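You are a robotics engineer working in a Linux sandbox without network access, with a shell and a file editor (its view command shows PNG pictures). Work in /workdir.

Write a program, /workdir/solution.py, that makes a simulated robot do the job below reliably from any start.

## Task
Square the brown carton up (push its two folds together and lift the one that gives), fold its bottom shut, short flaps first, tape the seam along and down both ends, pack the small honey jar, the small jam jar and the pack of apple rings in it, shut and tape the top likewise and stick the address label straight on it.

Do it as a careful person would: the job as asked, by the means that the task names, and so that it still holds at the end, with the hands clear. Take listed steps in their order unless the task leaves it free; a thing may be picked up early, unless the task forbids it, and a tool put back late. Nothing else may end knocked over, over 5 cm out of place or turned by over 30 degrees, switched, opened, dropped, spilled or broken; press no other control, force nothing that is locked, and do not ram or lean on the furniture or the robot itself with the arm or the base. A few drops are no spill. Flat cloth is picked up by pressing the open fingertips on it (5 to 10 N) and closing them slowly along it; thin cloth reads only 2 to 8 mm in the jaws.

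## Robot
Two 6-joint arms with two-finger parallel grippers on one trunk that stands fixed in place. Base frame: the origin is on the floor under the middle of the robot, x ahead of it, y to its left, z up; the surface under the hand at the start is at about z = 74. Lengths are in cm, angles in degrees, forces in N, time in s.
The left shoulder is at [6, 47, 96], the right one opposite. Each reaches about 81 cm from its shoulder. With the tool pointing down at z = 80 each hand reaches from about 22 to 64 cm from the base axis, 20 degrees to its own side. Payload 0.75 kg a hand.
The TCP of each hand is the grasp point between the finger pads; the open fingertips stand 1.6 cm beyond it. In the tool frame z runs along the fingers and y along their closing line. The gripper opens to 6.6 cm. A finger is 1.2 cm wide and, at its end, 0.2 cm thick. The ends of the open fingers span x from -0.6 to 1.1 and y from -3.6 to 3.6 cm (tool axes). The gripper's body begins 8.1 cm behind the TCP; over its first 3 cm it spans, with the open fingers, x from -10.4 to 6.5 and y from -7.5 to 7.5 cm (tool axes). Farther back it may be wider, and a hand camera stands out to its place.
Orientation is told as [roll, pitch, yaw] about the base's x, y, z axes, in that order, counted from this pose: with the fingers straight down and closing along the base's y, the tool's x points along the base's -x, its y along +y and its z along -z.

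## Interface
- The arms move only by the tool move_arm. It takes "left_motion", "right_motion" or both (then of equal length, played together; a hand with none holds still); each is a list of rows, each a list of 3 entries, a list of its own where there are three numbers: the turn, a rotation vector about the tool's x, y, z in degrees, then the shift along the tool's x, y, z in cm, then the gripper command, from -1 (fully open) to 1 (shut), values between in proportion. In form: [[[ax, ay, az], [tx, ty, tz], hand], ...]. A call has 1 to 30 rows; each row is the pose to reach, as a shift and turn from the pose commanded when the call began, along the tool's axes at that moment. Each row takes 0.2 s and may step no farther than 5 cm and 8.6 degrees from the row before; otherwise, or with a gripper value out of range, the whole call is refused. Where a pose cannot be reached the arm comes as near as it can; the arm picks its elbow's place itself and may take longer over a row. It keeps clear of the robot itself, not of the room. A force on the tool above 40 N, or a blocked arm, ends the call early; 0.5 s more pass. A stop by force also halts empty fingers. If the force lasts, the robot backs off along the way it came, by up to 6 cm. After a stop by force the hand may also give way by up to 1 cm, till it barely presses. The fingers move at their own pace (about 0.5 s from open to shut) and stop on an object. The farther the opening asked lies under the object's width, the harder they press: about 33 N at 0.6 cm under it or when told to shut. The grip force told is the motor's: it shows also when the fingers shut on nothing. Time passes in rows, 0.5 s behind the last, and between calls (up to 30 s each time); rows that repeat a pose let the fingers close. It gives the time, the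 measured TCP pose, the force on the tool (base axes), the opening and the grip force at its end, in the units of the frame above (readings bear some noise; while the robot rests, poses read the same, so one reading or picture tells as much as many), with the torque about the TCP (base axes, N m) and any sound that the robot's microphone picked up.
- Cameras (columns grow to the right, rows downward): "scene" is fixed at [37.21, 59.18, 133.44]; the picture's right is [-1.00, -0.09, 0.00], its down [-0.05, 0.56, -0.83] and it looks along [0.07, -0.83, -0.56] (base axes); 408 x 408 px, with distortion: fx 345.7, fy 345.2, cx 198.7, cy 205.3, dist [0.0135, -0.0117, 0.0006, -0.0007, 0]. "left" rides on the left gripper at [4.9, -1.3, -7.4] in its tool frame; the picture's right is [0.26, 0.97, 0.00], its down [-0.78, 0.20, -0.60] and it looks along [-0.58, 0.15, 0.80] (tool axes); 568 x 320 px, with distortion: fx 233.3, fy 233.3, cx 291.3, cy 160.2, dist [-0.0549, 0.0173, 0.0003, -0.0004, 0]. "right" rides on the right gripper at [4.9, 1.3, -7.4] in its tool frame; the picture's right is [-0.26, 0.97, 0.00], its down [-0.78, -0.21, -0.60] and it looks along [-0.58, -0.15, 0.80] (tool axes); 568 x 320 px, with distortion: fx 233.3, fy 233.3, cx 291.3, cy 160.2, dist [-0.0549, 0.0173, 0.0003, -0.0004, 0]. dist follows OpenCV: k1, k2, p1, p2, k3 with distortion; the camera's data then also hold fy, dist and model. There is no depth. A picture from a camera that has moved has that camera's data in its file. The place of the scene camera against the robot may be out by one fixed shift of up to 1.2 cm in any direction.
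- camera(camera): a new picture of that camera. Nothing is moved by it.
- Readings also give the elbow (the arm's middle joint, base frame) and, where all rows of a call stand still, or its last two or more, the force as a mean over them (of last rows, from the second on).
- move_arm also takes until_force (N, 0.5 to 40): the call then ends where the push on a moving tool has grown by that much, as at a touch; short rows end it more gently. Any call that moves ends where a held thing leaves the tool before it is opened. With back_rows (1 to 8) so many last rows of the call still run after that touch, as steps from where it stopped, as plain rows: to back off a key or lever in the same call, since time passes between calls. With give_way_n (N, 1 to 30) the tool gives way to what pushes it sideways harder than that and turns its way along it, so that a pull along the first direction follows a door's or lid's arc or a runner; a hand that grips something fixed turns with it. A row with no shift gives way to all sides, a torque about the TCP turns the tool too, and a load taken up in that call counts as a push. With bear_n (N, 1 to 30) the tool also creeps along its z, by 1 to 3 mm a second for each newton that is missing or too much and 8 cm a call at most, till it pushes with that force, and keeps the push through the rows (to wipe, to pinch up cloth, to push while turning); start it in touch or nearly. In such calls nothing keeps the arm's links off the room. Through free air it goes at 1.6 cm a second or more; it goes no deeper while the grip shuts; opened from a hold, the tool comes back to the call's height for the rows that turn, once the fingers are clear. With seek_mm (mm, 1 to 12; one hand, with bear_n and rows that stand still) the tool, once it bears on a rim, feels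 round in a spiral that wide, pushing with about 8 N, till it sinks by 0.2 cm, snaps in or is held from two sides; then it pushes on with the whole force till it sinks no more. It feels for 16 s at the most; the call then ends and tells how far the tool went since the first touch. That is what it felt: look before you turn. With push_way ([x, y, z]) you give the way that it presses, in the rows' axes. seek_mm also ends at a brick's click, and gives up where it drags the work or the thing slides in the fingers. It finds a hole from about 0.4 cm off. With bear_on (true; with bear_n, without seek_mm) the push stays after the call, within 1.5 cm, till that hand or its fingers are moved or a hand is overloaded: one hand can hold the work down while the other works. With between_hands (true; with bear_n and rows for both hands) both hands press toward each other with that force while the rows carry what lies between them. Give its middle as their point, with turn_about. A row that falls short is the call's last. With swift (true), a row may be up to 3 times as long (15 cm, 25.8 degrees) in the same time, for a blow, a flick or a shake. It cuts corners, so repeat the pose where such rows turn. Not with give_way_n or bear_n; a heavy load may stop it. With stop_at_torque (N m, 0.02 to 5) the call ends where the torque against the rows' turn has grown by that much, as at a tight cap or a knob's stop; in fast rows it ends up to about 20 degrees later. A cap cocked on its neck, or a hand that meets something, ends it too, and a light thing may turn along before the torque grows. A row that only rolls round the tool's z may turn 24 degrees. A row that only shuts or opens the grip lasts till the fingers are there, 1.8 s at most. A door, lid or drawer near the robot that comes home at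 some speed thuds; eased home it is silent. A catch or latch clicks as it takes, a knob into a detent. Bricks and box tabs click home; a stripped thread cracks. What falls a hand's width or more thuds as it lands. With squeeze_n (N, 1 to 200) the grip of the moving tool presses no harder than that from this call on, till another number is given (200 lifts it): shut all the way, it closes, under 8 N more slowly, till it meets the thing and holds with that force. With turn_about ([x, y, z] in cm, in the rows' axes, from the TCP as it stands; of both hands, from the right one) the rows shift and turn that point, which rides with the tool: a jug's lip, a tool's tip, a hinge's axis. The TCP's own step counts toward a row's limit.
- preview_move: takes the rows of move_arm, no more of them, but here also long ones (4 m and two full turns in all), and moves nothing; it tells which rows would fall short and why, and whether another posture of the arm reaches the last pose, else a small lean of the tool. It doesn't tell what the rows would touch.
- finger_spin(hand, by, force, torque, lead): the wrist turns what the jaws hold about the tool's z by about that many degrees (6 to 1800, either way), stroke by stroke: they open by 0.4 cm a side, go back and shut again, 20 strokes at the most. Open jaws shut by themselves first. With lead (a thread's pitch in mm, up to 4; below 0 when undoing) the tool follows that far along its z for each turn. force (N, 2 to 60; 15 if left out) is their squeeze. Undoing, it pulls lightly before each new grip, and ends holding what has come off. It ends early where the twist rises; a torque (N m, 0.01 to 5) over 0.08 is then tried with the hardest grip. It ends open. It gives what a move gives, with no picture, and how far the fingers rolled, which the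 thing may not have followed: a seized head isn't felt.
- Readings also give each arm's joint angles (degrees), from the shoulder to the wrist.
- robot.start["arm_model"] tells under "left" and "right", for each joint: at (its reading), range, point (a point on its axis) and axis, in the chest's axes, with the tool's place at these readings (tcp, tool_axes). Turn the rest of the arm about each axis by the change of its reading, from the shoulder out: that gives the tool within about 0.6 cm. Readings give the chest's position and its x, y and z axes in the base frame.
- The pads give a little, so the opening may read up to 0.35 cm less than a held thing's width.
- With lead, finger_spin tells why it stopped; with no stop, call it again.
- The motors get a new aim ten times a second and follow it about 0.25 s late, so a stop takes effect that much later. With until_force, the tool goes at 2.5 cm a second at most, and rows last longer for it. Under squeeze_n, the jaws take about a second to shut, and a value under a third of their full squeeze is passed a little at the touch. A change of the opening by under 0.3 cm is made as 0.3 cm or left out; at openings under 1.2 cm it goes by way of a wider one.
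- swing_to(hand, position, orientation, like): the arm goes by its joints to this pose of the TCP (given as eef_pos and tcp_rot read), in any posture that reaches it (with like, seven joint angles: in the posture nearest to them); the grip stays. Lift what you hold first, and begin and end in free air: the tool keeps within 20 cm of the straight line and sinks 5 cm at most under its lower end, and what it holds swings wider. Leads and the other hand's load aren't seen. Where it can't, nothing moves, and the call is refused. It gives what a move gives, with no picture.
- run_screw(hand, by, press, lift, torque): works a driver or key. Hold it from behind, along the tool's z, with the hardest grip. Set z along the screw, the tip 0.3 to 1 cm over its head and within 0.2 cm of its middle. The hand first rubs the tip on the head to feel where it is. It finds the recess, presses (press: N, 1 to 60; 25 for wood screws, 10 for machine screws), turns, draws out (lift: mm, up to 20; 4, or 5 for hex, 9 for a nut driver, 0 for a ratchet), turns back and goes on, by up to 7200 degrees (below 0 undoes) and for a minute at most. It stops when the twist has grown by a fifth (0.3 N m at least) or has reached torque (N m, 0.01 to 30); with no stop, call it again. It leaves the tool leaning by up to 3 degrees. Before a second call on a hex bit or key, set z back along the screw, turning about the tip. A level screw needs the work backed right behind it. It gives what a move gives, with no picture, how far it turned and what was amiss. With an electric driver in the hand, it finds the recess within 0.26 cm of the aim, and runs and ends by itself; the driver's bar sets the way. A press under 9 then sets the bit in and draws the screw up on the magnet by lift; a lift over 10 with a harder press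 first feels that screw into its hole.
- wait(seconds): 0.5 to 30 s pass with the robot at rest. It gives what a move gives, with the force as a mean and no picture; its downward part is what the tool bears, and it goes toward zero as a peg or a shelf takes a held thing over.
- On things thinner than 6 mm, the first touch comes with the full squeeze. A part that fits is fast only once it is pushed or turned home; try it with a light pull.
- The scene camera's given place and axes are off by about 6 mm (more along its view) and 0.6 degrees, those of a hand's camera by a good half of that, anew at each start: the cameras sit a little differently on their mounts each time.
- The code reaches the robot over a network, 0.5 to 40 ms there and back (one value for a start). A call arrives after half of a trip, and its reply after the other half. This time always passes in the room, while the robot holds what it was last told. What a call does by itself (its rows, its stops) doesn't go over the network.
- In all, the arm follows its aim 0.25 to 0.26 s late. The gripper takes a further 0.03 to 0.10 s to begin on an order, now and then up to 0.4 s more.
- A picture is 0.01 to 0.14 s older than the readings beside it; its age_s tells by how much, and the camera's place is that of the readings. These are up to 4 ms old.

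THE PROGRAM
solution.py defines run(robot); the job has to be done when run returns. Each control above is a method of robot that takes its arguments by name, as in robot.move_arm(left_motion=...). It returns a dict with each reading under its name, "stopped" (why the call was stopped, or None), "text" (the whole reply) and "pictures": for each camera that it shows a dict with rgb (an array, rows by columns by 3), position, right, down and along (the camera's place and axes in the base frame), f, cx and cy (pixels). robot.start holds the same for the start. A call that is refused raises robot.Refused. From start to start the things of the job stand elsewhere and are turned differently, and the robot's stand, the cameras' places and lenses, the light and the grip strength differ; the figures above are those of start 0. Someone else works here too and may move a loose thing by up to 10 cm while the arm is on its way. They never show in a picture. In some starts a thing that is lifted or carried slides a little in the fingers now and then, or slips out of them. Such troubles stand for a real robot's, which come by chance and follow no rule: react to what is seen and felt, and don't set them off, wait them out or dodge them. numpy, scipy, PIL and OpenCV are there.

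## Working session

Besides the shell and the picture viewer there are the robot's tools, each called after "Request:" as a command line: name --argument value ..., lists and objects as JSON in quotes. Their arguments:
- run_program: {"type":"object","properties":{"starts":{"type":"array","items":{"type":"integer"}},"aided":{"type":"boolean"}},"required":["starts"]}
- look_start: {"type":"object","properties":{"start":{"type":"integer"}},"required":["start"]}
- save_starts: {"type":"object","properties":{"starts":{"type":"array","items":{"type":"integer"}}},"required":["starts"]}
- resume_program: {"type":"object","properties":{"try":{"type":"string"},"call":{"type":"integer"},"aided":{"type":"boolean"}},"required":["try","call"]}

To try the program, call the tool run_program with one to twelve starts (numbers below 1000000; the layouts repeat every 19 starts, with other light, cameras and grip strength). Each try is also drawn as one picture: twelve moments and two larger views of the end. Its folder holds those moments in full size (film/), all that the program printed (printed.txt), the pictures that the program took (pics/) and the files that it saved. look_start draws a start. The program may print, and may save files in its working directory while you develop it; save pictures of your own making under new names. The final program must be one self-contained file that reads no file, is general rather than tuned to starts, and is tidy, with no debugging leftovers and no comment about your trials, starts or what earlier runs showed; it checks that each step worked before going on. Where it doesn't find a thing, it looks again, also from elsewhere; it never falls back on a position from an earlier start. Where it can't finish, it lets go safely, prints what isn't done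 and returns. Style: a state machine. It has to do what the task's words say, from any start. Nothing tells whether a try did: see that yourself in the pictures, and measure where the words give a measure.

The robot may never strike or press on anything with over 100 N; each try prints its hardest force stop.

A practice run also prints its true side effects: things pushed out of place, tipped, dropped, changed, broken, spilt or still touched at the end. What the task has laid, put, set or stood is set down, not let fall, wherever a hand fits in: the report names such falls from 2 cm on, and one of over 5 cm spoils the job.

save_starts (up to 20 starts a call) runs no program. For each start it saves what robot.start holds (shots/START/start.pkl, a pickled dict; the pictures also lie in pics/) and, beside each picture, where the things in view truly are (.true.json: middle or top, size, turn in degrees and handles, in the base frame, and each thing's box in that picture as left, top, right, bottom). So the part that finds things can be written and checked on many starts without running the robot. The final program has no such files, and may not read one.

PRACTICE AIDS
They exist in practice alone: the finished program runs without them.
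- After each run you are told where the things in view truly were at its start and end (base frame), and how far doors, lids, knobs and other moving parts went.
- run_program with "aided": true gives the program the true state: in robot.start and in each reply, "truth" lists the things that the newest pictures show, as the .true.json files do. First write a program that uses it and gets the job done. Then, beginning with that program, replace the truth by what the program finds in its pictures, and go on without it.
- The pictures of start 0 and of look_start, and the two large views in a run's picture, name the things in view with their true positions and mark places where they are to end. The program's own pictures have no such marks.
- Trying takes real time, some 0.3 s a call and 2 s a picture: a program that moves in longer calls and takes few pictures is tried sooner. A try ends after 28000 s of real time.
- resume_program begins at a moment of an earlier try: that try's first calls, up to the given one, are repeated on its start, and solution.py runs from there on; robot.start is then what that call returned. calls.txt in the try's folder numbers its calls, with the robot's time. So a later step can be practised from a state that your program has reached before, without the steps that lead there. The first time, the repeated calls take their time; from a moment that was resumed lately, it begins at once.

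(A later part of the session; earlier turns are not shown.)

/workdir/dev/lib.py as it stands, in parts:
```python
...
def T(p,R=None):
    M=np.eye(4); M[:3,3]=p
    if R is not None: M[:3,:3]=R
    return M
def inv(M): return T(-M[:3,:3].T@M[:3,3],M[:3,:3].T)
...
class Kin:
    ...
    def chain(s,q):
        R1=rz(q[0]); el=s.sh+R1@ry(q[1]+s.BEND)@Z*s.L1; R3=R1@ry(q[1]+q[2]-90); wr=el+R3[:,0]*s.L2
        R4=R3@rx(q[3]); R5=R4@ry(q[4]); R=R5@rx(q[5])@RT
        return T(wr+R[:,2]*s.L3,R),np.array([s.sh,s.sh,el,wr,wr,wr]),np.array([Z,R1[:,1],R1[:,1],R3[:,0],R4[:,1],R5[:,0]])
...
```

```bash
cd /workdir/dev; cat exp_square.py; echo ------; cat exp_fold.py; echo ------; cat gunlib.py; echo -----; cat exp_top.py
```

```text
import sys; sys.path.insert(0,'/workdir/dev')
from lib import *
def run(robot):
    b=Bot(robot)
    try: main(b)
    finally: b.save()
def ang(b):
    t=cstate(b,pr=False)
    a=[t[k]['now'] for k in('left wall','right wall') if k in t]+[180-t[k]['now'] for k in('back wall',) if k in t]
    return round(a[0],1) if a else None, t['']['tilt'] if '' in t else None
def main(b):
    b.sync()
    C=flat_frame(b); u,v=C[:3,0],C[:3,1]
    def RL(a): return aim(-Z*np.cos(np.radians(a))+u*np.sin(np.radians(a)),x=-u)
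    def RR(a): return aim(-Z*np.cos(np.radians(a))-u*np.sin(np.radians(a)),x=u)
    al,ar=20,25
    L=lambda x,z,a=al: tip(ap(C,[x,0,z]),RL(a),1.6); R=lambda x,z,a=ar: tip(ap(C,[x,0,z]),RR(a),1.6)
    b.path(left=[L(-11.5,5),L(-11.5,1.5)],right=[R(25.5,5),R(25.5,1.5)],gl=-.2,gr=-.2)
    b.path(left=L(-11.5,-.1),right=R(25.5,-.1),step=.6)
    zl=b.meas('left')[2,3]-L(0,0)[2,3]+.05; zr=b.meas('right')[2,3]-R(0,0)[2,3]+.05
    b.path(left=L(-10.6,zl),right=R(24.6,zr),step=.5)
    b.path(fl=u*19-Z*4,fr=-u*33,hold=1); print(b.last['left_force'],b.last['right_force'])
    for th,F in((5,33),(8,30),(12,24),(17,17),(24,11),(32,8),(45,6),(60,5),(75,4),(85,4),(95,4),(105,4),(120,4),(135,4),(145,4)):
        c,s=np.cos(np.radians(th)),np.sin(np.radians(th))
        a=np.interp(th,[20,90],[20,48]); sh=np.interp(th,[0,90],[0,8])
        Rr=RR(np.interp(th,[0,30,85],[25,20,-25])); d=np.interp(th,[0,30],[.7,1.6])
        P=ap(C,[sh+10+14*c+.35*s,0,.35+14*s+.3*s]); Mr=T(P-Rr@A(-.6-d*.36,0,1.6-d),Rr)
        if th<=85: r=b.path(left=L(-10.6+sh,.1+.6*np.sin(np.radians(a)),a),right=Mr,fl=u*min(F,19)-Z*4,fr=-u*F-Z*np.interp(th,[30,85],[0,5]),step=.5,hold=1)
        else:
            if th==95:
                b.path(right=Mr,fr=-u*3-Z*8,step=.5); b.path(left=[shift(b.goal['left'],-u*4+Z*4),shift(b.goal['left'],-u*8+Z*22-v*8)],fl=0)
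            b.path(right=Mr,fr=-u*2-Z*8,step=.5)
        print(th,F,ang(b),(inv(C)@b.meas('left')@T([0,0,1.6]))[:3,3],(inv(b.goal['right'])@b.meas('right'))[:3,3],b.last['right_force'])
        if th>=12 and (ang(b)[0] or 9)<4: return
        if th in(85,145): b.pic('scene');b.pic('left');b.pic('right')
    b.path(fr=0); print(ang(b))
    for i in range(4):
        b.path(right=shift(b.goal['right'],u*3+Z*3),step=1); print(ang(b))
    b.wait(5); print(ang(b)); b.pic('scene')
    b.wait(30); print(ang(b))
------
import sys; sys.path.insert(0,'/workdir/dev')
from lib import *
def run(robot):
    b=Bot(robot,('029',41))
    try: main(b)
    finally: b.save()
def sc(a): return np.sin(np.radians(a)),np.cos(np.radians(a))
def rim(b,tag):
    if hasattr(b.r,'worst'): return T([38,-17,90.7],rz(-45))
    b.pic('scene'); B=bshow(b,tag); u=unit(B[:3,0]*A(1,1,0)); u=u*np.sign(u@A(1,-1,0))
    return T(B[:3,3]+Z*4.8,np.column_stack([u,np.cross(Z,u),Z]))
def hook(F,sg,f,d=2.2):
    t=np.interp(f,[30,100],[50,0]); s,k=sc(f); out=X*sg; m=sc(max(t+17,f))
    E=out*10-Z*.38+7.15*(-out*s+Z*k)+(out*k+Z*s)*.35
    return F@tip(E+d*(out*m[0]-Z*m[1])+(out*k+Z*s)*.2,aim(-Z*sc(t)[1]+out*sc(t)[0],x=-Y),1.6)
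def main(b):
    b.pic('scene'); B=bshow(b); u,v,w=B[:3,:3].T
    M=tip(ap(B,[0,-6.5,7.175]),aim(v,x=u),1.6)
    b.go('right',M,step=1.5); b.grip('right',1,hold=4)
    H=inv(B)@M
    c=B[:3,3]; way=[]
    for a in np.linspace(0,90,7)[1:]:
        r=np.radians(a); Rb=rot(u,-a)@B[:3,:3]
        way.append(T([c[0]-10*a/90,c[1],74+7.4*np.cos(r)+12*np.sin(r)+2],Rb)@H)
    b.go('right',way,step=1.5,turn=4)
    E=rz(45)@np.column_stack([-Y,-Z,X])
    b.go('right',T([37.5,-16,88],E)@H,step=1.5,turn=4)
    b.go('right',T([37.5,-16,85.9],E)@H,step=.5)
    b.grip('right',-.5,hold=2); b.go('right',shift(b.goal['right'],Z*8))
    for sg in (1,-1):
        F=rim(b,'hook')
        b.go('right',[shift(hook(F,sg,0),Z*4),shift(hook(F,sg,0),Z*1)],g=1)
        b.go('right',hook(F,sg,0),f=-Z*7,step=.5); f0=0
        for f in (25,55,104):
            an=np.linspace(f0,f,int((f-f0)/6)+2)[1:]
            b.go('right',[hook(F,sg,a) for a in an],f=[-Z*np.interp(a,[10,40],[7,3])-F[:3,0]*sg*2*sc(a)[1] for a in an],step=.5); bshow(b,'at %d'%f); f0=f
        b.wait(3); b.go('right',shift(b.goal['right'],Z*13),f=0)
    F=rim(b,'shorts')
    R=aim(-Z*sc(18)[1]-X*sc(18)[0],x=-Y); yo=R[:,1]*np.sign(R[2,1])*3.4
    W=lambda z,u=-5: F@tip(A(u,-2.5,z)-yo,R,1.6)
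    b.go('right',[W(11),W(4.5)],g=-1); b.pic('right'); b.go('right',W(-.1,-4.6),f=-Z*5,step=.5); bshow(b,'W2'); b.show('right'); b.pic('right')
    def Lf(f):
        ga=np.interp(f,[30,90],[15,30]); d=np.interp(f,[20,55],[2,0]); r=np.interp(f,[55,90],[7.15,5.6]); s,k=sc(f)
        p=ap(F,A(-5.5,7,0)+r*(-Y*s+Z*k)+(Y*k+Z*s)*.35); a=A(0,-1,0); R=aim(-Z*sc(ga)[0]+a*sc(ga)[1],x=-Z-a)
        return T(p-R@A(.6+d*.33,0,1.6-d),R)
    b.go('left',[shift(Lf(0),A(0,5,2)),shift(Lf(0),Z*1)],g=1); b.go('left',Lf(0),f=-Z*6,step=.5); f0=0
    for f in (20,50,92):
        b.go('left',[Lf(a) for a in np.linspace(f0,f,int((f-f0)/6)+2)[1:]],f=-Z*6-F[:3,1]*3*sc(f)[1],step=.5); bshow(b,'at %d'%f); b.show('left'); f0=f
    b.pic('scene')
------
from lib import *
NOSE=A(14.2,-5.1,0)
def GP(F,u,z,tilt,w=.4,side=0):
    R=np.column_stack([-Z,X,-Y])@rz(tilt)@ry(side)
    return F@T(A(u,w,z)-R@NOSE,R)
def gmove(b,pts,**k):
    """pts: (u,z,tilt,fu,fz)"""
    F=b.mem['F']; Hi=inv(b.mem['H']); Ms=[];fs=[]
    for u,z,t,fu,fz in pts:
        G=GP(F,u,z,t); M=G@Hi; f=F[:3,:3]@A(fu,0,fz)
        Ms.append(M); fs.append(np.r_[f+Z*3,(np.cross(ap(G,NOSE)-M[:3,3],f)+np.cross(ap(G,[2,0,0])-M[:3,3],Z*3))/100])
    k.setdefault('step',.8); k.setdefault('turn',4)
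    return b.go('right',Ms,f=fs,**k)
def gshow(b,tag=''):
    t=b.thing('red tape gun'); G=b.meas('right')@b.mem['H']; Fi=inv(b.mem['F']); s=''
    if t:
        c=np.array(t['centre']); d=unit(c-t['handles'][0]); d0=unit(G[:3,:3]@A(9.38,1.72,0)); r=np.degrees(np.cross(d0,d))
        s='true %s rot %s'%(np.round(ap(Fi,c+Rv(r)@G[:3,:3]@NOSE),1),np.round(G[:3,:3].T@r)[1:])
    print(b.n,tag,'nose',np.round(ap(Fi@G,NOSE),1),s,'gap',b.last['right_finger_gap'])
-----
import sys; sys.path.insert(0,'/workdir/dev')
from gunlib import *
def run(robot):
    b=Bot(robot,('051',241))
    try: main(b)
    finally: b.save()
def hook(F,sg,f,d=2.2):
    t=np.interp(f,[30,100],[50,0]); s,k=sc(f); out=X*sg; m=sc(max(t+17,f))
    E=out*10-Z*.38+7.15*(-out*s+Z*k)+(out*k+Z*s)*.35
    return F@tip(E+d*(out*m[0]-Z*m[1])+(out*k+Z*s)*.2,aim(-Z*sc(t)[1]+out*sc(t)[0],x=-Y),1.6)
def long(b,h,F):
    sg=1 if h=='left' else -1; out=Y*sg; a=F[:3,:3]@unit(A(sg,-sg,0))
    def P(f):
        ga=np.interp(f,[42,58,80],[0,16,32]); d=2.2; s,k=sc(f)
        p=ap(F,A(-3.5*sg,7*sg,0)+7.15*(-out*s+Z*k)+(out*k+Z*s)*.35); R=aim(-Z*sc(ga)[0]+a*sc(ga)[1],x=-Z-a)
        return T(p-R@A(.6+d*.33,0,1.6-d),R)
    jump(b,h,[shift(P(0),-a*5+Z*12),P(0),P(82)])
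    b.go(h,[shift(P(0),-a*5+Z*4),shift(P(0),Z*1.2)],g=1); b.go(h,P(0),f=-Z*8,step=.5); f0=0
    for f in (48,66,82):
        an=np.linspace(f0,f,int((f-f0)/4)+2)[1:]
        b.go(h,[P(x) for x in an],f=[-Z*np.interp(x,[30,70],[11,6])-F[:3,1]*sg*2*sc(x)[1] for x in an],step=.5); bshow(b,'at %d'%f); f0=f
    if h=='left': b.go('right',[shift(b.goal['right'],Z*10),shift(b.goal['right'],A(0,-12,16))],f=0)
    b.wait(4)
    b.go(h,[shift(P(x),Z*1.5) for x in(66,48,30)]+[shift(P(30),Z*4-a*8),shift(P(30),Z*12-a*12)],f=0,step=1.5)
def main(b):
    b.go('right',g=1,squeeze_n=200); b.go('left',g=1,squeeze_n=200)
    for sg in (1,-1):
        F=rim(b,'hook')
        b.go('right',[shift(hook(F,sg,0),Z*8),shift(hook(F,sg,0),Z*1)],g=1)
        b.go('right',hook(F,sg,0),f=-Z*7,step=.5); f0=0
        for f in (55,104):
            an=np.linspace(f0,f,int((f-f0)/6)+2)[1:]
            b.go('right',[hook(F,sg,a) for a in an],f=[-Z*np.interp(a,[10,40],[7,3])-F[:3,0]*sg*2*sc(a)[1] for a in an],step=.5); bshow(b,'at %d'%f); f0=f
        b.wait(3); b.go('right',shift(b.goal['right'],Z*13),f=0)
    F=rim(b,'shorts')
    R=aim(-Z*sc(18)[1]-X*sc(18)[0],x=-Y); yo=R[:,1]*np.sign(R[2,1])*3.4
    W=lambda z,u=-5: F@tip(A(u,-2.5,z)-yo,R,1.6)
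    b.go('right',[W(11),W(4.5)],g=-1); b.go('right',W(-.1,-4.6),f=-Z*5,step=.5); bshow(b,'W2')
    long(b,'left',F); F=rim(b,'far'); long(b,'right',F); F=rim(b,'near')
    jump(b,'right',[T([38,-44,100],R0)]); b.pic('right','find'); G=frame_of(b.thing('red tape gun')); n,v=G[:3,0],G[:3,1]; k=b.kin['right']
    RL=F[:3,:3]@aim(-Z*1.3+X,x=-Z)
    Hd=lambda f: tip(ap(F,[-6,0,5.1*sc(f)[1]+.35*sc(f)[0]]),RL,1.6); gg=lambda f: 1-(2*(7-5.1*sc(f)[0]+.35*sc(f)[1])-.4)/3.3
    jump(b,'left',[shift(Hd(45),Z*12),Hd(90),tip(ap(F,[-2,5.5,4]),F[:3,:3]@aim(unit(A(1,-1,0))-Z,x=-Z),1.6),tip(ap(F,[-2,15,15]),F[:3,:3]@aim(unit(A(1,-1,0))-Z,x=-Z),1.6)])
    b.go('left',[shift(Hd(45),Z*7),shift(Hd(45),Z*1)],g=-1); b.go('left',Hd(45),f=-Z*8,step=.5); bshow(b,'touch')
    an=(55,65,75,90)
    b.go('left',[Hd(f) for f in an],g=[max(-1,gg(f)) for f in an],f=[-Z*np.interp(f,[45,90],[9,19]) for f in an],step=.4); b.show('left')
    F=b.mem['F']=rim(b,'held')
    P=ap(G,[-4.4,-1.72,0]); P[2]=76; M=tip(P,aim(-Z,x=n),1.6); q=k.ik(M); q[5]=np.clip(q[5],-172,172); M=k.fk(q)
    b.go('right',[k.fk(np.r_[k.ik(shift(M,Z*14))[:5],q[5]*s]) for s in(.3,.6,1)],g=-.3,turn=8)
    b.go('right',[M@T([0,0,-2]),M],step=1.5); b.grip('right',1,hold=4)
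    H=inv(b.meas('right'))@G
    b.go('right',[shift(M,Z*13+n*4),shift(M,Z*25+n*6)],step=1,f=Z*3)
    M2=b.goal['right']; b.go('right',about(M2[:3,3],v,-25)@M2)
    b.mem['H']=about(A(0,0,1.2),-Y,55)@H; b.mem['G']=G; b.mem['M']=M
    q0=b.q('right'); q1=k.ik(GP(F,17,8,0)@inv(b.mem['H']))
    b.go('right',[k.fk(q0+(q1-q0)*s) for s in np.linspace(0,1,7)[1:]],turn=8); b.pic('scene','ready'); gshow(b,'ready'); b.pic('right','ready')
    RL=F[:3,:3]@aim(unit(A(1,-1,0))-Z,x=-Z); S=lambda z: tip(ap(F,[-2,5.5,z]),RL,1.6)
    gmove(b,[(14,3,-40,0,0),(13,-3.5,-62,0,0)],step=1.5); gshow(b,'pre')
    gmove(b,[(11.5,-3.5,-62,0,0),(11.5,-3.5,-62,-6,0)],step=.4,hold=3); b.pic('scene','wall'); gshow(b,'wall')
    gmove(b,[(11.5,-2,-68,-5,4),(11.5,.5,-68,-5,4)],step=.5); gshow(b,'up')
    nu=lambda: ap(inv(F)@b.meas('right')@b.mem['H'],NOSE)[0]
    u0=nu()
    for z in(1.3,2,2.7,3.4):
        gmove(b,[(11.3,z,-65,-5,4)],step=.5)
        if nu()<u0-.6: break
    gmove(b,[(10.3,2.2,-45,-5,1),(9.3,1.7,-25,-4,-4),(7,1.5,-10,-3,-7),(2,1.5,-10,-3,-9)],step=.5); b.pic('scene','top'); gshow(b,'top')
    b.go('left',shift(b.goal['left'],Z*4),f=0,step=1)
    b.go('left',[S(4),S(1.2)],g=1); b.go('left',S(.6),f=-Z*12,step=.5); bshow(b,'side')
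    gmove(b,[(-4,1.5,0,-2,-8),(-9.5,1.5,25,-1,-5)],step=.5); gshow(b,'end'); b.pic('scene','end')
    gmove(b,[(-11,1.2,45,-1,-4),(-11.5,.3,60,2,-3)],step=.5); gshow(b,'corner')
    gmove(b,[(-11.5,-2,66,4,-2),(-11.5,-4.5,66,4,-2)],step=.5); gshow(b,'down'); bshow(b); b.pic('scene','down')
    gmove(b,[(-10.35-max(1.15,2.3*sc(t)[1]-1.3*sc(t)[0]),-5,t,3,-2) for t in(55,45,35,25)],step=.5); gshow(b,'cut')
    gmove(b,[(-16,-5,20,0,0),(-18,8,0,0,0)],step=1.5)
    b.go('left',[S(5),shift(S(15),Y*10)],f=0); bshow(b)
    gmove(b,[(-10,14,0,0,0),(20,14,0,0,0)],step=2.5)
    arc=lambda a: shift(M,n*(19.7-19.7*sc(a)[1]+2.9*sc(a)[0])+Z*(19.7*sc(a)[0]+2.9*sc(a)[1]-2.9))
    q0=b.q('right'); q1=k.ik(shift(arc(56),Z*6))
    b.go('right',[k.fk(q0+(q1-q0)*s) for s in np.linspace(0,1,7)[1:]],turn=8)
    b.go('right',[arc(a) for a in(56,48,40,32,24,16,8,0)],f=[Z*a/20 for a in(56,48,40,32,24,16,8,0)],step=1)
    b.grip('right',-.3,hold=2); b.go('right',shift(M,Z*14)); rim(b,'done')
```

```bash
cd /workdir/dev; cat exp_flip.py; echo ------; cat exp_vflip.py; echo ------; cat exp_pack.py; echo -----; cat sysid3.py; cat /tmp/t2.py; cat dry.py
```

```text
import sys; sys.path.insert(0,'/workdir/dev')
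from gunlib import *
def run(robot):
    b=Bot(robot,('041',106))
    try: main(b)
    finally: b.save()
def main(b):
    F=b.mem['F']; RL=F[:3,:3]@aim(unit(A(1,-1,0))-Z,x=-Z); S=lambda z: tip(ap(F,[-2,5.5,z]),RL,1.6)
    gmove(b,[(14,0,-30,0,0),(13,-4.5,-65,0,0)],step=1.5); gshow(b,'pre')
    gmove(b,[(11.5,-4.5,-65,0,0),(11.5,-4.5,-65,-5,0)],step=.4,hold=3); gshow(b,'wall')
    gmove(b,[(11.5,-3,-68,-5,4),(11.5,.5,-68,-5,4)],step=.5); gshow(b,'up')
    nu=lambda: ap(inv(F)@b.meas('right')@b.mem['H'],NOSE)[0]
    u0=nu()
    for z in(1.3,2,2.7,3.4):
        gmove(b,[(11.3,z,-65,-5,4)],step=.5)
        if nu()<u0-.6: break
    for p in((10.3,2.2,-45,-5,1),(9.3,1.7,-25,-4,-4),(7,1.5,-10,-3,-7)):
        gmove(b,[p],step=.5)
    gmove(b,[(2,1.5,-10,-3,-9)],step=.5); gshow(b,'top')
    b.go('left',shift(b.goal['left'],Z*4),f=0,step=1)
    b.go('left',[S(4),S(1.2)],g=1); b.go('left',S(.6),f=-Z*12,step=.5); bshow(b,'side')
    gmove(b,[(-4,1.5,0,-2,-8),(-9.5,1.5,25,-1,-5)],step=.5); gshow(b,'end'); b.pic('scene','end')
    gmove(b,[(-11,1.2,45,-1,-4),(-11.5,.3,60,2,-3)],step=.5); gshow(b,'corner')
    gmove(b,[(-11.5,-2,70,4,-2),(-11.5,-4.5,70,4,-2)],step=.5); gshow(b,'down'); bshow(b); b.pic('scene','down')
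    gmove(b,[(-10.35-max(1.15,2.3*sc(t)[1]-1.3*sc(t)[0]),-5,t,3,-2) for t in(55,45,35,25)],step=.5); gshow(b,'cut')
    gmove(b,[(-16,-5,20,0,0),(-18,8,0,0,0)],step=1.5)
    b.go('left',[S(5),shift(S(15),Y*10)],f=0); bshow(b)
    gmove(b,[(-10,10,0,0,0),(20,8,0,0,0)],step=2.5)
    M=b.mem['M']; G=b.mem['G']; n=G[:3,0]; k=b.kin['right']
    arc=lambda a: shift(M,n*(19.7-19.7*sc(a)[1]+2.9*sc(a)[0])+Z*(19.7*sc(a)[0]+2.9*sc(a)[1]-2.9))
    q0=b.q('right'); q1=k.ik(shift(arc(56),Z*6))
    b.go('right',[k.fk(q0+(q1-q0)*s) for s in np.linspace(0,1,7)[1:]],turn=8); b.pic('scene','off')
    b.go('right',[arc(a) for a in(56,48,40,32,24,16,8,0)],f=[Z*a/20 for a in(56,48,40,32,24,16,8,0)],step=1); b.pic('scene'); print(b.thing('red tape gun'),G[:3,3])
    b.grip('right',-.3,hold=2); b.go('right',shift(M,Z*14)); b.pic('scene'); print(b.thing('red tape gun'))
    flip(b)
def flip(b):
    F=rim(b,'flip'); u=F[:3,0]; k=b.kin['right']
    end=lambda sg,c,d=0: tip(A(sg*(10.35+d),-3.3,-3.5),aim(-X*sg*sc(c)[1]+Y*sc(c)[0],x=Y),1.6)
    E=about(A(0,0,-8.2),X,-90)
    jump(b,'right',[F@shift(end(1,50,5),Z*10),F@end(1,50),F@E@end(1,50)]); jump(b,'left',[F@shift(end(-1,30,6),Z*12),F@end(-1,30),F@E@end(-1,30)])
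    b.path(left=F@end(-1,30,3),right=F@end(1,50,3),gl=-.4,gr=-.4)
    L,R=end(-1,30,.3),end(1,50,.45)
    b.path(left=F@L,right=F@R,step=.6); b.show('left'); b.show('right')
    b.path(fl=u*10,fr=-u*10,hold=1); b.show('left'); b.show('right'); rim(b,'squeeze')
    def B(a,lift): return F@T([0,0,-8.55+7.35*sc(a)[0]+8.55*sc(a)[1]+lift])@about(A(0,0,-8.2),X,-a)
    for an in ((0,15,30,45),(60,75,90)):
        b.path(left=[B(a,1.5)@L for a in an],right=[B(a,1.5)@R for a in an],step=1,turn=4); b.pic('scene','turn'); bshow(b); b.show('left'); b.show('right')
    b.path(left=B(90,0)@L,right=B(90,0)@R,step=.4); b.path(fl=0,fr=0); b.path(left=shift(b.goal['left'],-u*3),right=shift(b.goal['right'],u*3),step=1)
    b.path(left=[shift(b.goal['left'],Z*15),shift(b.goal['left'],Z*18+Y*15)],right=shift(b.goal['right'],Z*12)); b.pic('scene','lying'); bshow(b)
------
import sys; sys.path.insert(0,'/workdir/dev')
from lib import *
def run(robot):
    b=Bot(robot,('046',137))
    try: main(b)
    finally: b.save()
def main(b):
    F=rim(b,'flip')
    if DRY(b): F=T([40,-16.5,90.7],rz(-50))
    F=F@T([0,0,-6]); az=np.degrees(np.arctan2(F[1,0],F[0,0]))
    def hand(B,sg,p,d=0):
        n=-sg*unit([1,-1,0]); R=aim(n*sc(p)[1]-Z*sc(p)[0],x=Z)
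        return B@tip(A(sg*(10.35-1.77),-sg*(7.35-1.77),0)-n*d,R,1.6)
    def box(c,a,yaw): return T(c,rz(yaw)@rot([1,-1,0],a))
    def move(seq,f,**k):
        Bs=[box(c,a,y) for c,a,y,p in seq]; D=[B[:3,:3]@unit([10.35,-7.35,0])*f for B in Bs]
        b.path(left=[hand(B,-1,s[3]) for B,s in zip(Bs,seq)],right=[hand(B,1,s[3]) for B,s in zip(Bs,seq)],fl=D,fr=[-d for d in D],**k)
        b.pic('scene','turn'); bshow(b); b.show('left'); b.show('right')
    c0=F[:3,3]; hi=A(39,-15,98); c1=A(39,-17,80.1)
    for h,sg in(('right',1),('left',-1)):
        jump(b,h,[shift(hand(F,sg,47,4),Z*12),hand(F,sg,47),hand(box(hi,0,-45),sg,0),hand(box(hi,90,-45),sg,0),hand(box(hi,180,-45),sg,0)])
    b.path(left=hand(F,-1,47,4),right=hand(F,1,47,4),gl=-.5,gr=-.5)
    b.path(left=hand(F,-1,47),right=hand(F,1,47),step=1)
    move([(c0,0,az,47)],16,hold=1)
    move([(c0+Z*5,0,az,40),(hi,0,-45,0)],16,step=1.5,turn=5)
    move([(hi,a,-45,0) for a in(30,60,90)],16)
    move([(hi,a,-45,0) for a in(120,150,180)],16)
    move([(c1+Z*7,180,-35,-40),(c1+Z*2,180,-35,-47)],16,step=1.5,turn=5)
    move([(c1-Z*.5,180,-35,-47)],16,step=.5)
    b.path(fl=0,fr=0); B=box(c1,180,-35)
    b.path(left=[hand(B,-1,-47,4),shift(hand(B,-1,-47,5),Z*14)],right=[hand(B,1,-47,4),shift(hand(B,1,-47,5),Z*14)]); rim(b,'done')
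------
import sys; sys.path.insert(0,'/workdir/dev')
from lib import *
def run(robot):
    b=Bot(robot,('050',157))
    try: main(b)
    finally: b.save()
GOODS={'small honey jar':(6.8,(-4.6,3.8,0,-4,11)),'small jam jar':(6.8,(-3.7,-1.9,8,12,10.5)),'pack of apple rings':(7,(2.7,1.1,-7,0,-4.4))}
HP=hand_points(6.6)
def grasp(top,az,lean,depth): return T(top,rz(az))@tip(A(0,0,-depth),ry(lean)@R0,1.6)
def main(b):
    F=rim(b,'up')
    if DRY(b): F=T([38.9,-17.3,83.8],rz(-127))
    az=np.degrees(np.arctan2(F[1,0],F[0,0])); H=tip(A(0,-7.175,4),aim(-Z,x=X),1.6); c1=A(39,-17,83.8)
    way=[T(F[:3,3]+(c1-F[:3,3])*s+Z*.3,rz(az+(-45-az)*s))@H for s in np.linspace(0,1,5)]
    b.go('left',shift(b.goal['left'],A(-3,15,16))); b.go('right',shift(b.goal['right'],Z*16))
    jump(b,'right',[shift(F@H,Z*14),F@H]+way); b.go('right',F@H,g=-.6); b.grip('right',1,hold=4)
    b.go('right',way+[T(c1,rz(-45))@H],step=1.5,turn=4); b.grip('right',-.3,hold=2); b.go('right',shift(b.goal['right'],Z*14)); F=rim(b,'turned')
    if DRY(b): F=T(c1,rz(-45))
    tr={t['name']:t for t in b.truth}; left=dict(GOODS)
    for name,(hgt,slot) in GOODS.items():
        t=tr[name]; del left[name]; pack='pack' in name; top=np.array(t['centre'])+Z*hgt/2
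        obs=[(F@T([0,0,-1.3]),A(10.35,7.35,8.5),0),(frame_of(tr['address label'])@T([0,2,-3.7]),A(5.5,7,3.8),0)]+[(frame_of(tr[n]),A(3,1.25,2.5) if 'pack' in n else A(1.5,1.5,2.4),1) for n in left]
        def fit(h,M,cap=1.5):
            k=b.kin[h]; q=k.ik(M)
            if q is None or k.margin(q)<5 or abs(q[4])<15: return -9
            P=ap(M,HP); return min([cap]+[boxdist(P,O,hf).min()-r for O,hf,r in obs])+min(k.margin(q),30)/200
        azs=np.arange(-180,180,20); best=None
        picks={l:max((fit('left',grasp(top,a,l,3)),a) for a in([t['yaw'],t['yaw']+180] if pack else azs)) for l in(0,-12,12,-24,24)}
        for x in np.arange(30.5,52,2):
          for y in np.arange(-10,3,2):
            p=A(x,y,74+hgt); room=min(boxdist(p-Z*3,O,hf)-r for O,hf,r in obs+[(frame_of(tr['farm goods board'])@T(Z*3),A(5,10,3),0)])-(4.6 if pack else 2.5)
            if room<1 or room>5: continue
            Rs={a:fit('right',grasp(p,a,slot[3],2.2)) for a in azs}
            if max(Rs.values())<0: continue
            for l,(s0,a0) in picks.items():
                if s0<0: continue
                for a in azs:
                    ar=max([a,wrap(a+180)] if pack else azs,key=Rs.get); s=[s0,fit('left',grasp(p,a,l,3)),Rs[ar],room]
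                    s=min(s)+.1*np.minimum(s,2).sum()-abs(l)/200
                    if best is None or s>best[0]: best=s,p,l,a0,a,ar
        s,p,l,a0,a1,ar=best; print(name,'DRY' if DRY(b) else '',best)
        M0,M1=grasp(top,a0,l,3),grasp(p,a1,l,3); up=lambda M,d: M@T([0,0,-d])
        mid=[grasp(top+Z*10,a0,l,3)]
        qa,qb=[b.kin['left'].ik(up(M,10)) for M in(M0,M1)]; carry=[b.kin['left'].fk(qa+(qb-qa)*s) for s in np.linspace(0,1,7)]
        jump(b,'left',[up(M0,16),M0]+carry+[M1]); b.go('left',up(M0,7),g=-1); b.pic('left','pre'); b.go('left',M0,step=1.5); b.go('left',g=1,hold=6,squeeze_n=8 if pack else 15); b.show('left')
        b.go('left',carry+[shift(M1,Z*1.5)],f=Z*1.5); b.go('left',shift(M1,-Z*.3),f=0,step=.5); b.grip('left',-1,hold=3); b.go('left',[up(M1,12),shift(up(M1,16),Y*22)]); b.pic('scene','relay'); t=b.thing(name); print(t['centre'],t['yaw'],t['tilt'],p)
        if not DRY(b): p=np.array(t['centre'])+Z*hgt/2
        M2=grasp(p,ar,slot[3],2.2); u,w,yaw,lean,tilt=slot
        S=F@T([u,w,-9.05+abs(sc(tilt)[0])*2.4],rz(yaw+90)@rx(tilt))@grasp(Z*hgt,0,lean,2.2); S0=F@grasp(A(u/2,w/2,9.5+hgt),yaw+90,lean,2.2)
        lift=T(M2[:3,3]+Z*18-Y*3.5-X*2,M2[:3,:3])
        jump(b,'right',[lift,M2,lift,S0,S]); b.go('right',shift(M2,Z*7),g=-1); b.pic('right','pre'); b.go('right',M2,step=1.5); b.go('right',g=1,hold=6,squeeze_n=8 if pack else 15); b.show('right')
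        b.go('right',[shift(M2,Z*7),lift,S0],f=Z*1.5); b.pic('right','over'); b.go('right',[lerp(shift(S0,-Z*12),shift(S,Z*6),.7),shift(S,Z*2)],step=1.5); b.pic('right','in')
        b.go('right',shift(S,-Z*.3),f=0,step=.5); b.show('right'); b.pic('right','down'); t=b.thing(name); print(ap(inv(F),t['centre']),t['tilt'])
        b.grip('right',1-(b.last['right_finger_gap']+1.2)/3.3,hold=3); b.go('right',[up(S,4),up(S,14),shift(S0,A(-4,-10,4))],step=1.5); b.pic('scene','packed'); bshow(b)
    b.pic('right','all')
    for n in GOODS:
        t=b.thing(n)
        if t: print(n,ap(inv(F),t['centre']),t['tilt'])
-----
import sys; sys.path.insert(0,'/workdir/dev')
from lib import *
def run(robot):
    b=Bot(robot); b.wide=60
    try: main(b)
    finally: b.save()
def main(b):
    b.sync(); rng=np.random.default_rng(3)
    park={'left':T([30,42,108],R0),'right':T([30,-42,108],R0)}
    for h in park: jump(b,h,[park[h]])
    b.pic('scene','all'); C=flat_frame(b); c=ap(C,[7,0,0])
    for h in park:
        k=b.kin[h]; n=0
        while n<16:
            eye=c+rz(rng.uniform(0,360))@ry(rng.uniform(0,50))@Z*rng.uniform(34,44)
            M=look_pose(h,eye,c,rz(rng.uniform(0,360))@X); M=about(eye,(M@CAMT[h])[:3,0],-14)@M
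            q=k.ik(M); P=ap(M,hand_points(6.6))
            if q is None or k.margin(q)<8 or abs(q[4])<15 or P[:,2].min()<93 or P[:,0].max()>58 or P[:,0].min()<16: continue
            if rng.random()<.3 and abs(q[3])>20 and q[4]<100: q=wrap(q*A(1,1,1,1,-1,1)+A(0,0,0,180,0,180))
            if k.margin(q)<8: continue
            try: b.swing(h,M,like=q)
            except robot_refused(b): continue
            b.wait(.5); b.pic(h,'cal'); n+=1
            if n%2==0: b.pic('scene',h)
            if n%4==0:
                try: b.go(h,about(M[:3,3],unit(rng.normal(size=3)),6)@shift(M,Z*2)); b.pic(h,'cal')
                except RuntimeError: pass
        jump(b,h,[park[h]])
def robot_refused(b): return b.r.Refused
exec(open('/workdir/dev/vlib.py').read())
out={};ims=[]
for st in(18,5,13):
    log=loadlog('053_start%d'%st); tr=alltruth(log); B,th=L.box_truth(TB(tr)); M=planar(B[0,3],B[1,3],heading(B[:3,0]),74.594)
    places=carton_places(M,2,[0]*4,[0]*4); white={}; rows=[]; t0=time.time()
    for e in log:
        if e['kind']!='pic': continue
        c=e['cam']; p=Picture(c,e['reply']['pictures'][c],white.get(c)); white.setdefault(c,p.white)
        if c=='scene':
            if e['tag']!='all': continue
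            tool=p.told
        else: tool=pose(e['last'][c+'_eef_pos'],L.rpy2R(e['last'][c+'_tcp_rot']))
        rel=inverse(tool)@p.told
        x,C,sup=fit(CARTON,lambda x:places,np.zeros(6),[1.5]*3+[5 if c!='scene' else 1]*3,[p],lambda x:[tool@twist(x)@rel],(30,22,14,9,6,4,3,3,3))
        q=np.array(e['last'].get(c+'_joint angles',[0]*7))[[0,1,3,4,5,6]]*(L.Kin(c).sg if c!='scene' else 1)
        rows.append((c,q,x,C,sup[0],tool,rel))
        if st==18: print(c[0],q.round(0),x.round(1),np.sqrt(np.diag(C)).round(1),sup[0])
        if st==18 and len(ims)<6: ims.append(draw(p,CARTON,places,1))
    out[st]=rows; print('t',time.time()-t0)
pickle.dump(out,open('/tmp/cal.pkl','wb')); sheet(ims,3)
"""dry.py RUN [CALL]: runs solution.py on a kinematic fake robot, with the truth of that run"""
import sys,os,runpy; sys.path.insert(0,'/workdir/dev')
from lib import *
class Fake:
    class Refused(Exception): pass
    def __init__(s,run,n):
        log=pickle.load(open(glob.glob('/workdir/runs/%s*/log.pkl'%run)[0],'rb')); s.tr={}
        e=[x for x in log if x['n']==n][0] if n else log[0]
        for x in (log[::-1] if not n else [x for x in log if x['n']<=n]):
            for t in x['reply'].get('truth',[]): s.tr[t['name']]=t
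        for x in pickle.load(open('/workdir/runs/024_start18/log.pkl','rb')):
            for t in x['reply'].get('truth',[]): s.tr.setdefault(t['name'],t)
        s.pics={x['cam']:x['reply']['pictures'][x['cam']] for x in log if x['kind']=='pic'}
        s.st=dict(e['last']); s.cmd=dict(e['cmd']); s.k={h:Kin(h) for h in s.cmd}
        s.q={h:np.array(s.st[h+'_joint angles'])[[0,1,3,4,5,6]]*s.k[h].sg for h in s.cmd}; s.start=s.rep(); s.worst={}
    def rep(s): return dict(s.st,truth=list(s.tr.values()),text='',stopped=None,pictures={})
    def put(s,h,M,off=MID,like=None):
        q=s.k[h].ik(M,s.q[h] if like is None else like); s.cmd[h]=M
        if q is None: print('DRY out of reach',h,M[:3,3]); return
        if like is None and abs(q-s.q[h]).max()>25: print('DRY joint jump',h,s.q[h],q)
        s.q[h]=q; m=s.k[h].fk(q-off)
        s.st[h+'_eef_pos']=m[:3,3].tolist(); s.st[h+'_tcp_rot']=R2rpy(m[:3,:3]).tolist(); s.st[h+'_joint angles']=np.insert((q-off)*s.k[h].sg,2,0).tolist()
    def move_arm(s,left_motion=None,right_motion=None,**k):
        for h,m in(('left',left_motion),('right',right_motion)):
            if m:
                C=s.cmd[h]
                for r in m: s.put(h,C@T(r[1],Rv(r[0])))
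                n=len(m)
        s.st['clock']+=.2*n+.5
        return s.rep()
    def swing_to(s,hand,position,orientation,like=None):
        s.put(hand,T(position,rpy2R(orientation)),0*MID,s.q[hand] if like is None else np.array(like)[[0,1,3,4,5,6]]*s.k[hand].sg); return s.rep()
    def camera(s,camera): return dict(s.rep(),pictures={camera:s.pics.get(camera) or dict(rgb=np.zeros((9,9,3),'uint8'),position=[0,0,0],right=X,down=Y,along=Z,f=1,cx=0,cy=0)})
    def wait(s,seconds): return s.rep()
os.makedirs('/tmp/dry',exist_ok=True); os.chdir('/tmp/dry')
import io,contextlib
buf=io.StringIO()
try:
    with contextlib.redirect_stdout(buf): f=Fake(sys.argv[1],int(sys.argv[2]) if len(sys.argv)>2 else 0); runpy.run_path('/workdir/solution.py')['run'](f)
    print('dry ok, t=%.0f'%f.st['clock'])
except Exception as e:
    import traceback; print('DRY FAIL',[x.lineno for x in traceback.extract_tb(e.__traceback__) if 'lib.py' not in x.filename][2:],repr(e))
L=buf.getvalue().split('\n'); print('\n'.join(L if os.environ.get('V') else [l for l in L if 'DRY' in l][:5]))
```

```bash
cd /workdir/dev; ls /tmp/cal.pkl; cat > /tmp/t3.py <<'E'
exec(open('/workdir/dev/vlib.py').read())
out=pickle.load(open('/tmp/cal.pkl','rb'))
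def basis(h,q,tool):
    k=L.Kin(h); M,p,a=k.chain(q); R=tool[:3,:3]
    J=np.vstack([R.T@np.cross(a,M[:3,3]-p).T*np.pi/180,R.T@a.T])
    # gravity torque with rough masses
    el,wr=p[2],p[3]; ms=[((k.sh+el)/2,.9,1),((el+wr)/2,.7,3),(wr+M[:3,2]*8,.9,5)]
    tau=np.array([sum(m*np.cross(c-p[j],-Z)@a[j] for c,m,last in ms if j<=last)/10 for j in range(6)])
    return J,tau,M,p,a
def run(name,feat,prior):
    print(name)
    for st,rows in out.items():
        for h in HANDS:
            R=[r for r in rows if r[0]==h and r[4][0]>.5*r[4][1] and r[4][0]>50]
            A=[feat(h,r) for r in R]; n=A[0].shape[1]
            W=[np.linalg.inv(r[3]+np.diag([.03]*3+[.08]*3)**2) for r in R]
            H=sum(a.T@w@a for a,w in zip(A,W))+np.diag(1/np.array(prior)**2); g=sum(a.T@w@r[2] for a,w,r in zip(A,W,R))
            p=np.linalg.solve(H,g); res=[r[2]-a@p for a,r in zip(A,R)]
            chi=np.array([e@w@e for e,w in zip(res,W)])
            print(st,h[0],len(R),'chi med %.1f max %.0f'%(np.median(chi),chi.max()),'rms',np.sqrt(np.mean(np.square(res),0)),'p',p.round(1))
run('const',lambda h,r:np.eye(6),[1]*3+[5]*3)
run('joints',lambda h,r:basis(h,r[1],r[5])[0],[3]*6)
run('joints+mount',lambda h,r:np.hstack([basis(h,r[1],r[5])[0],np.eye(6)]),[3]*6+[.4]*3+[1]*3)
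def f3(h,r):
    J,tau,*_=basis(h,r[1],r[5]); return np.hstack([J,(J*tau)[:,1:5],np.eye(6)])
run('joints+sag+mount',f3,[3]*6+[2]*4+[.4]*3+[1]*3)
E
python3 /tmp/t3.py
```

```text
/tmp/cal.pkl
const
18 l 20 chi med 226.3 max 924 rms [0.53 0.47 0.48 1.1  1.46 0.52] p [-0.4  0.3  0.5 -0.4 -1.4 -0.7]
18 r 20 chi med 252.1 max 493 rms [0.9  0.65 0.31 1.33 1.75 0.61] p [ 0.6  0.6  0.8  0.8 -1.3 -0.7]
5 l 20 chi med 172.6 max 453 rms [0.43 0.55 0.35 0.97 1.19 0.71] p [ 0.2 -0.6 -0.7 -0.3 -0.2  3.1]
5 r 19 chi med 435.7 max 1228 rms [1.25 0.58 0.42 1.89 2.3  0.46] p [-1.1  0.1  0.2 -1.6  1.  -1.7]
13 l 20 chi med 195.4 max 449 rms [0.36 0.43 0.22 1.47 1.61 0.8 ] p [ 0.5 -0.4 -0.7 -1.1 -0.3  0.8]
13 r 20 chi med 341.6 max 1303 rms [0.8  0.81 0.27 1.97 1.59 0.75] p [-0.8  0.6  0.   1.6  2.  -1. ]
joints
18 l 20 chi med 69.5 max 353 rms [0.54 0.57 0.28 0.94 0.86 0.64] p [-1.4  0.5 -0.4  3.6 -0.6 -3.2]
18 r 20 chi med 9.9 max 59 rms [0.41 0.53 0.21 0.76 0.66 0.44] p [ 0.2  1.1 -0.9 -1.5  0.9 -0.6]
5 l 20 chi med 17.3 max 41 rms [0.3  0.38 0.15 0.45 0.42 0.45] p [ 1.1 -1.2  1.2 -3.   0.6  5.4]
5 r 19 chi med 17.3 max 114 rms [0.36 0.32 0.28 0.51 0.65 0.31] p [-1.   1.3 -1.3  0.9  2.1 -2.7]
13 l 20 chi med 32.1 max 115 rms [0.65 0.51 0.22 0.87 0.83 0.41] p [-0.5 -1.3  1.1  2.3  0.3 -0.5]
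13 r 20 chi med 10.0 max 34 rms [0.3  0.38 0.18 0.48 0.49 0.31] p [ 0.3  1.1 -1.2 -1.6  1.8 -0.8]
joints+mount
18 l 20 chi med 7.2 max 43 rms [0.37 0.57 0.26 0.84 0.7  0.73] p [-1.2  0.1 -0.2  3.1 -0.6 -2.3 -0.6  0.3  0.4 -0.2 -0.5 -0.3]
18 r 20 chi med 4.9 max 70 rms [0.35 0.42 0.17 0.64 0.53 0.39] p [ 0.3  0.2 -0.4 -1.5  0.9 -0.4 -0.2  0.1  0.5  0.  -0.  -0. ]
5 l 20 chi med 4.3 max 10 rms [0.25 0.29 0.17 0.36 0.35 0.38] p [ 1.3  0.2 -0.3 -3.1  0.8  5.3  0.4  0.1 -0.7 -0.4 -0.3  0.6]
5 r 19 chi med 4.9 max 17 rms [0.41 0.42 0.15 0.72 0.6  0.37] p [-0.7 -0.  -0.5  0.7  2.  -2.  -0.3  0.1  0.7 -0.2 -0.1 -0.2]
13 l 20 chi med 3.9 max 20 rms [0.42 0.34 0.18 0.43 0.72 0.38] p [-0.5  0.5 -0.4  2.1  0.5 -0.2  0.6 -0.1 -1.  -0.5  0.1 -0.1]
13 r 20 chi med 4.8 max 25 rms [0.27 0.35 0.14 0.45 0.41 0.35] p [ 0.2  0.2 -0.7 -1.5  1.6 -0.8 -0.1  0.1  0.4  0.1  0.3 -0.1]
joints+sag+mount
18 l 20 chi med 7.5 max 40 rms [0.36 0.56 0.26 0.84 0.71 0.72] p [-1.2 -0.1  0.2  3.  -0.6 -2.3  0.  -0.1  0.1 -0.2 -0.6  0.3  0.5 -0.3 -0.5 -0.3]
18 r 20 chi med 5.0 max 52 rms [0.36 0.43 0.17 0.64 0.55 0.39] p [ 0.2  1.1  0.2 -1.5  0.9 -0.4 -0.1 -0.2 -0.   0.4 -0.2  0.1  0.4  0.   0.  -0.1]
5 l 20 chi med 4.0 max 11 rms [0.24 0.28 0.17 0.36 0.35 0.38] p [ 1.3  0.3 -2.3 -3.2  0.8  5.3 -0.   0.5 -0.  -0.2  0.4  0.1 -0.7 -0.3 -0.3  0.6]
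5 r 19 chi med 2.7 max 14 rms [0.38 0.38 0.14 0.65 0.58 0.33] p [-0.8  1.1  0.4  0.8  2.1 -2.  -0.1 -0.3 -0.6  0.  -0.2  0.1  0.6 -0.1 -0.2 -0.3]
13 l 20 chi med 3.7 max 15 rms [0.43 0.36 0.16 0.48 0.75 0.4 ] p [-0.4  0.9 -0.8  2.   0.5 -0.1 -0.1  0.1  0.2 -0.2  0.6 -0.1 -1.  -0.4  0.1 -0. ]
13 r 20 chi med 3.4 max 21 rms [0.28 0.36 0.13 0.51 0.43 0.33] p [ 0.1  1.2  1.3 -1.4  1.8 -0.9 -0.1 -0.6 -0.4  0.5 -0.1  0.1  0.2  0.2  0.2 -0.1]
```

```bash
cd /workdir
ls -la --time-style=full-iso runs/053_start18 | head -8; ls -la --time-style=full-iso runs/053_start18 | tail -6; ls -d --full-time runs/05* -l; tail -3 runs/052*/calls.txt; cat shots/0/*scene*.true.json 2>/dev/null | head -c 3000; ls shots/0 shots/0/*
```

```text
total 44964
drwxr-xr-x  4 agent agent     4096 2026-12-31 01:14:53.250883779 +0000 .
drwxr-xr-x 57 agent agent     4096 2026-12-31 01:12:29.262877706 +0000 ..
-rw-r--r--  1 agent agent     2381 1970-01-01 00:00:00.000000000 +0000 calls.txt
drwxr-xr-x  2 agent agent     4096 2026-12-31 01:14:53.210883777 +0000 film
-rw-r--r--  1 agent agent  1035455 1970-01-01 00:00:00.000000000 +0000 film.png
-rw-r--r--  1 agent agent 31035170 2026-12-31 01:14:44.850883425 +0000 log.pkl
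-rw-r--r--  1 agent agent   262012 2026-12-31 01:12:32.770877854 +0000 p005_scene_all.png
-rw-r--r--  1 agent agent   243814 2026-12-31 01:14:40.563264858 +0000 p131_right_cal.png
-rw-r--r--  1 agent agent   263089 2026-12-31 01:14:41.154883269 +0000 p132_scene_right.png
-rw-r--r--  1 agent agent   254449 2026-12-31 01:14:42.662883332 +0000 p134_right_cal.png
drwxr-xr-x  2 agent agent     4096 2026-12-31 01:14:42.638213692 +0000 pics
-rw-r--r--  1 agent agent        0 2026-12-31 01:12:28.123391120 +0000 printed.txt
-rw-r--r--  1 agent agent     1328 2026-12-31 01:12:27.679129712 +0000 solution.py
drwxr-xr-x 4 agent agent 4096 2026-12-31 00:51:31.782824667 +0000 runs/050_start18
drwxr-xr-x 4 agent agent 4096 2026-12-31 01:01:45.878850569 +0000 runs/051_start18
drwxr-xr-x 4 agent agent 4096 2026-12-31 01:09:41.206870617 +0000 runs/052_start18
drwxr-xr-x 4 agent agent 4096 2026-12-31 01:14:56.578883919 +0000 runs/053_start13
drwxr-xr-x 4 agent agent 4096 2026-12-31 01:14:53.250883779 +0000 runs/053_start18
drwxr-xr-x 4 agent agent 4096 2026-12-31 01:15:06.034884318 +0000 runs/053_start5
292 599.0 s move_arm
293 599.0 s camera
294 599.0 s camera
shots/0/start.pkl

shots/0:
pics
start.pkl

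shots/0/pics:
000_left.json
000_left.png
000_left.true.json
000_right.json
000_right.png
000_right.true.json
000_scene.json
000_scene.png
000_scene.true.json
```

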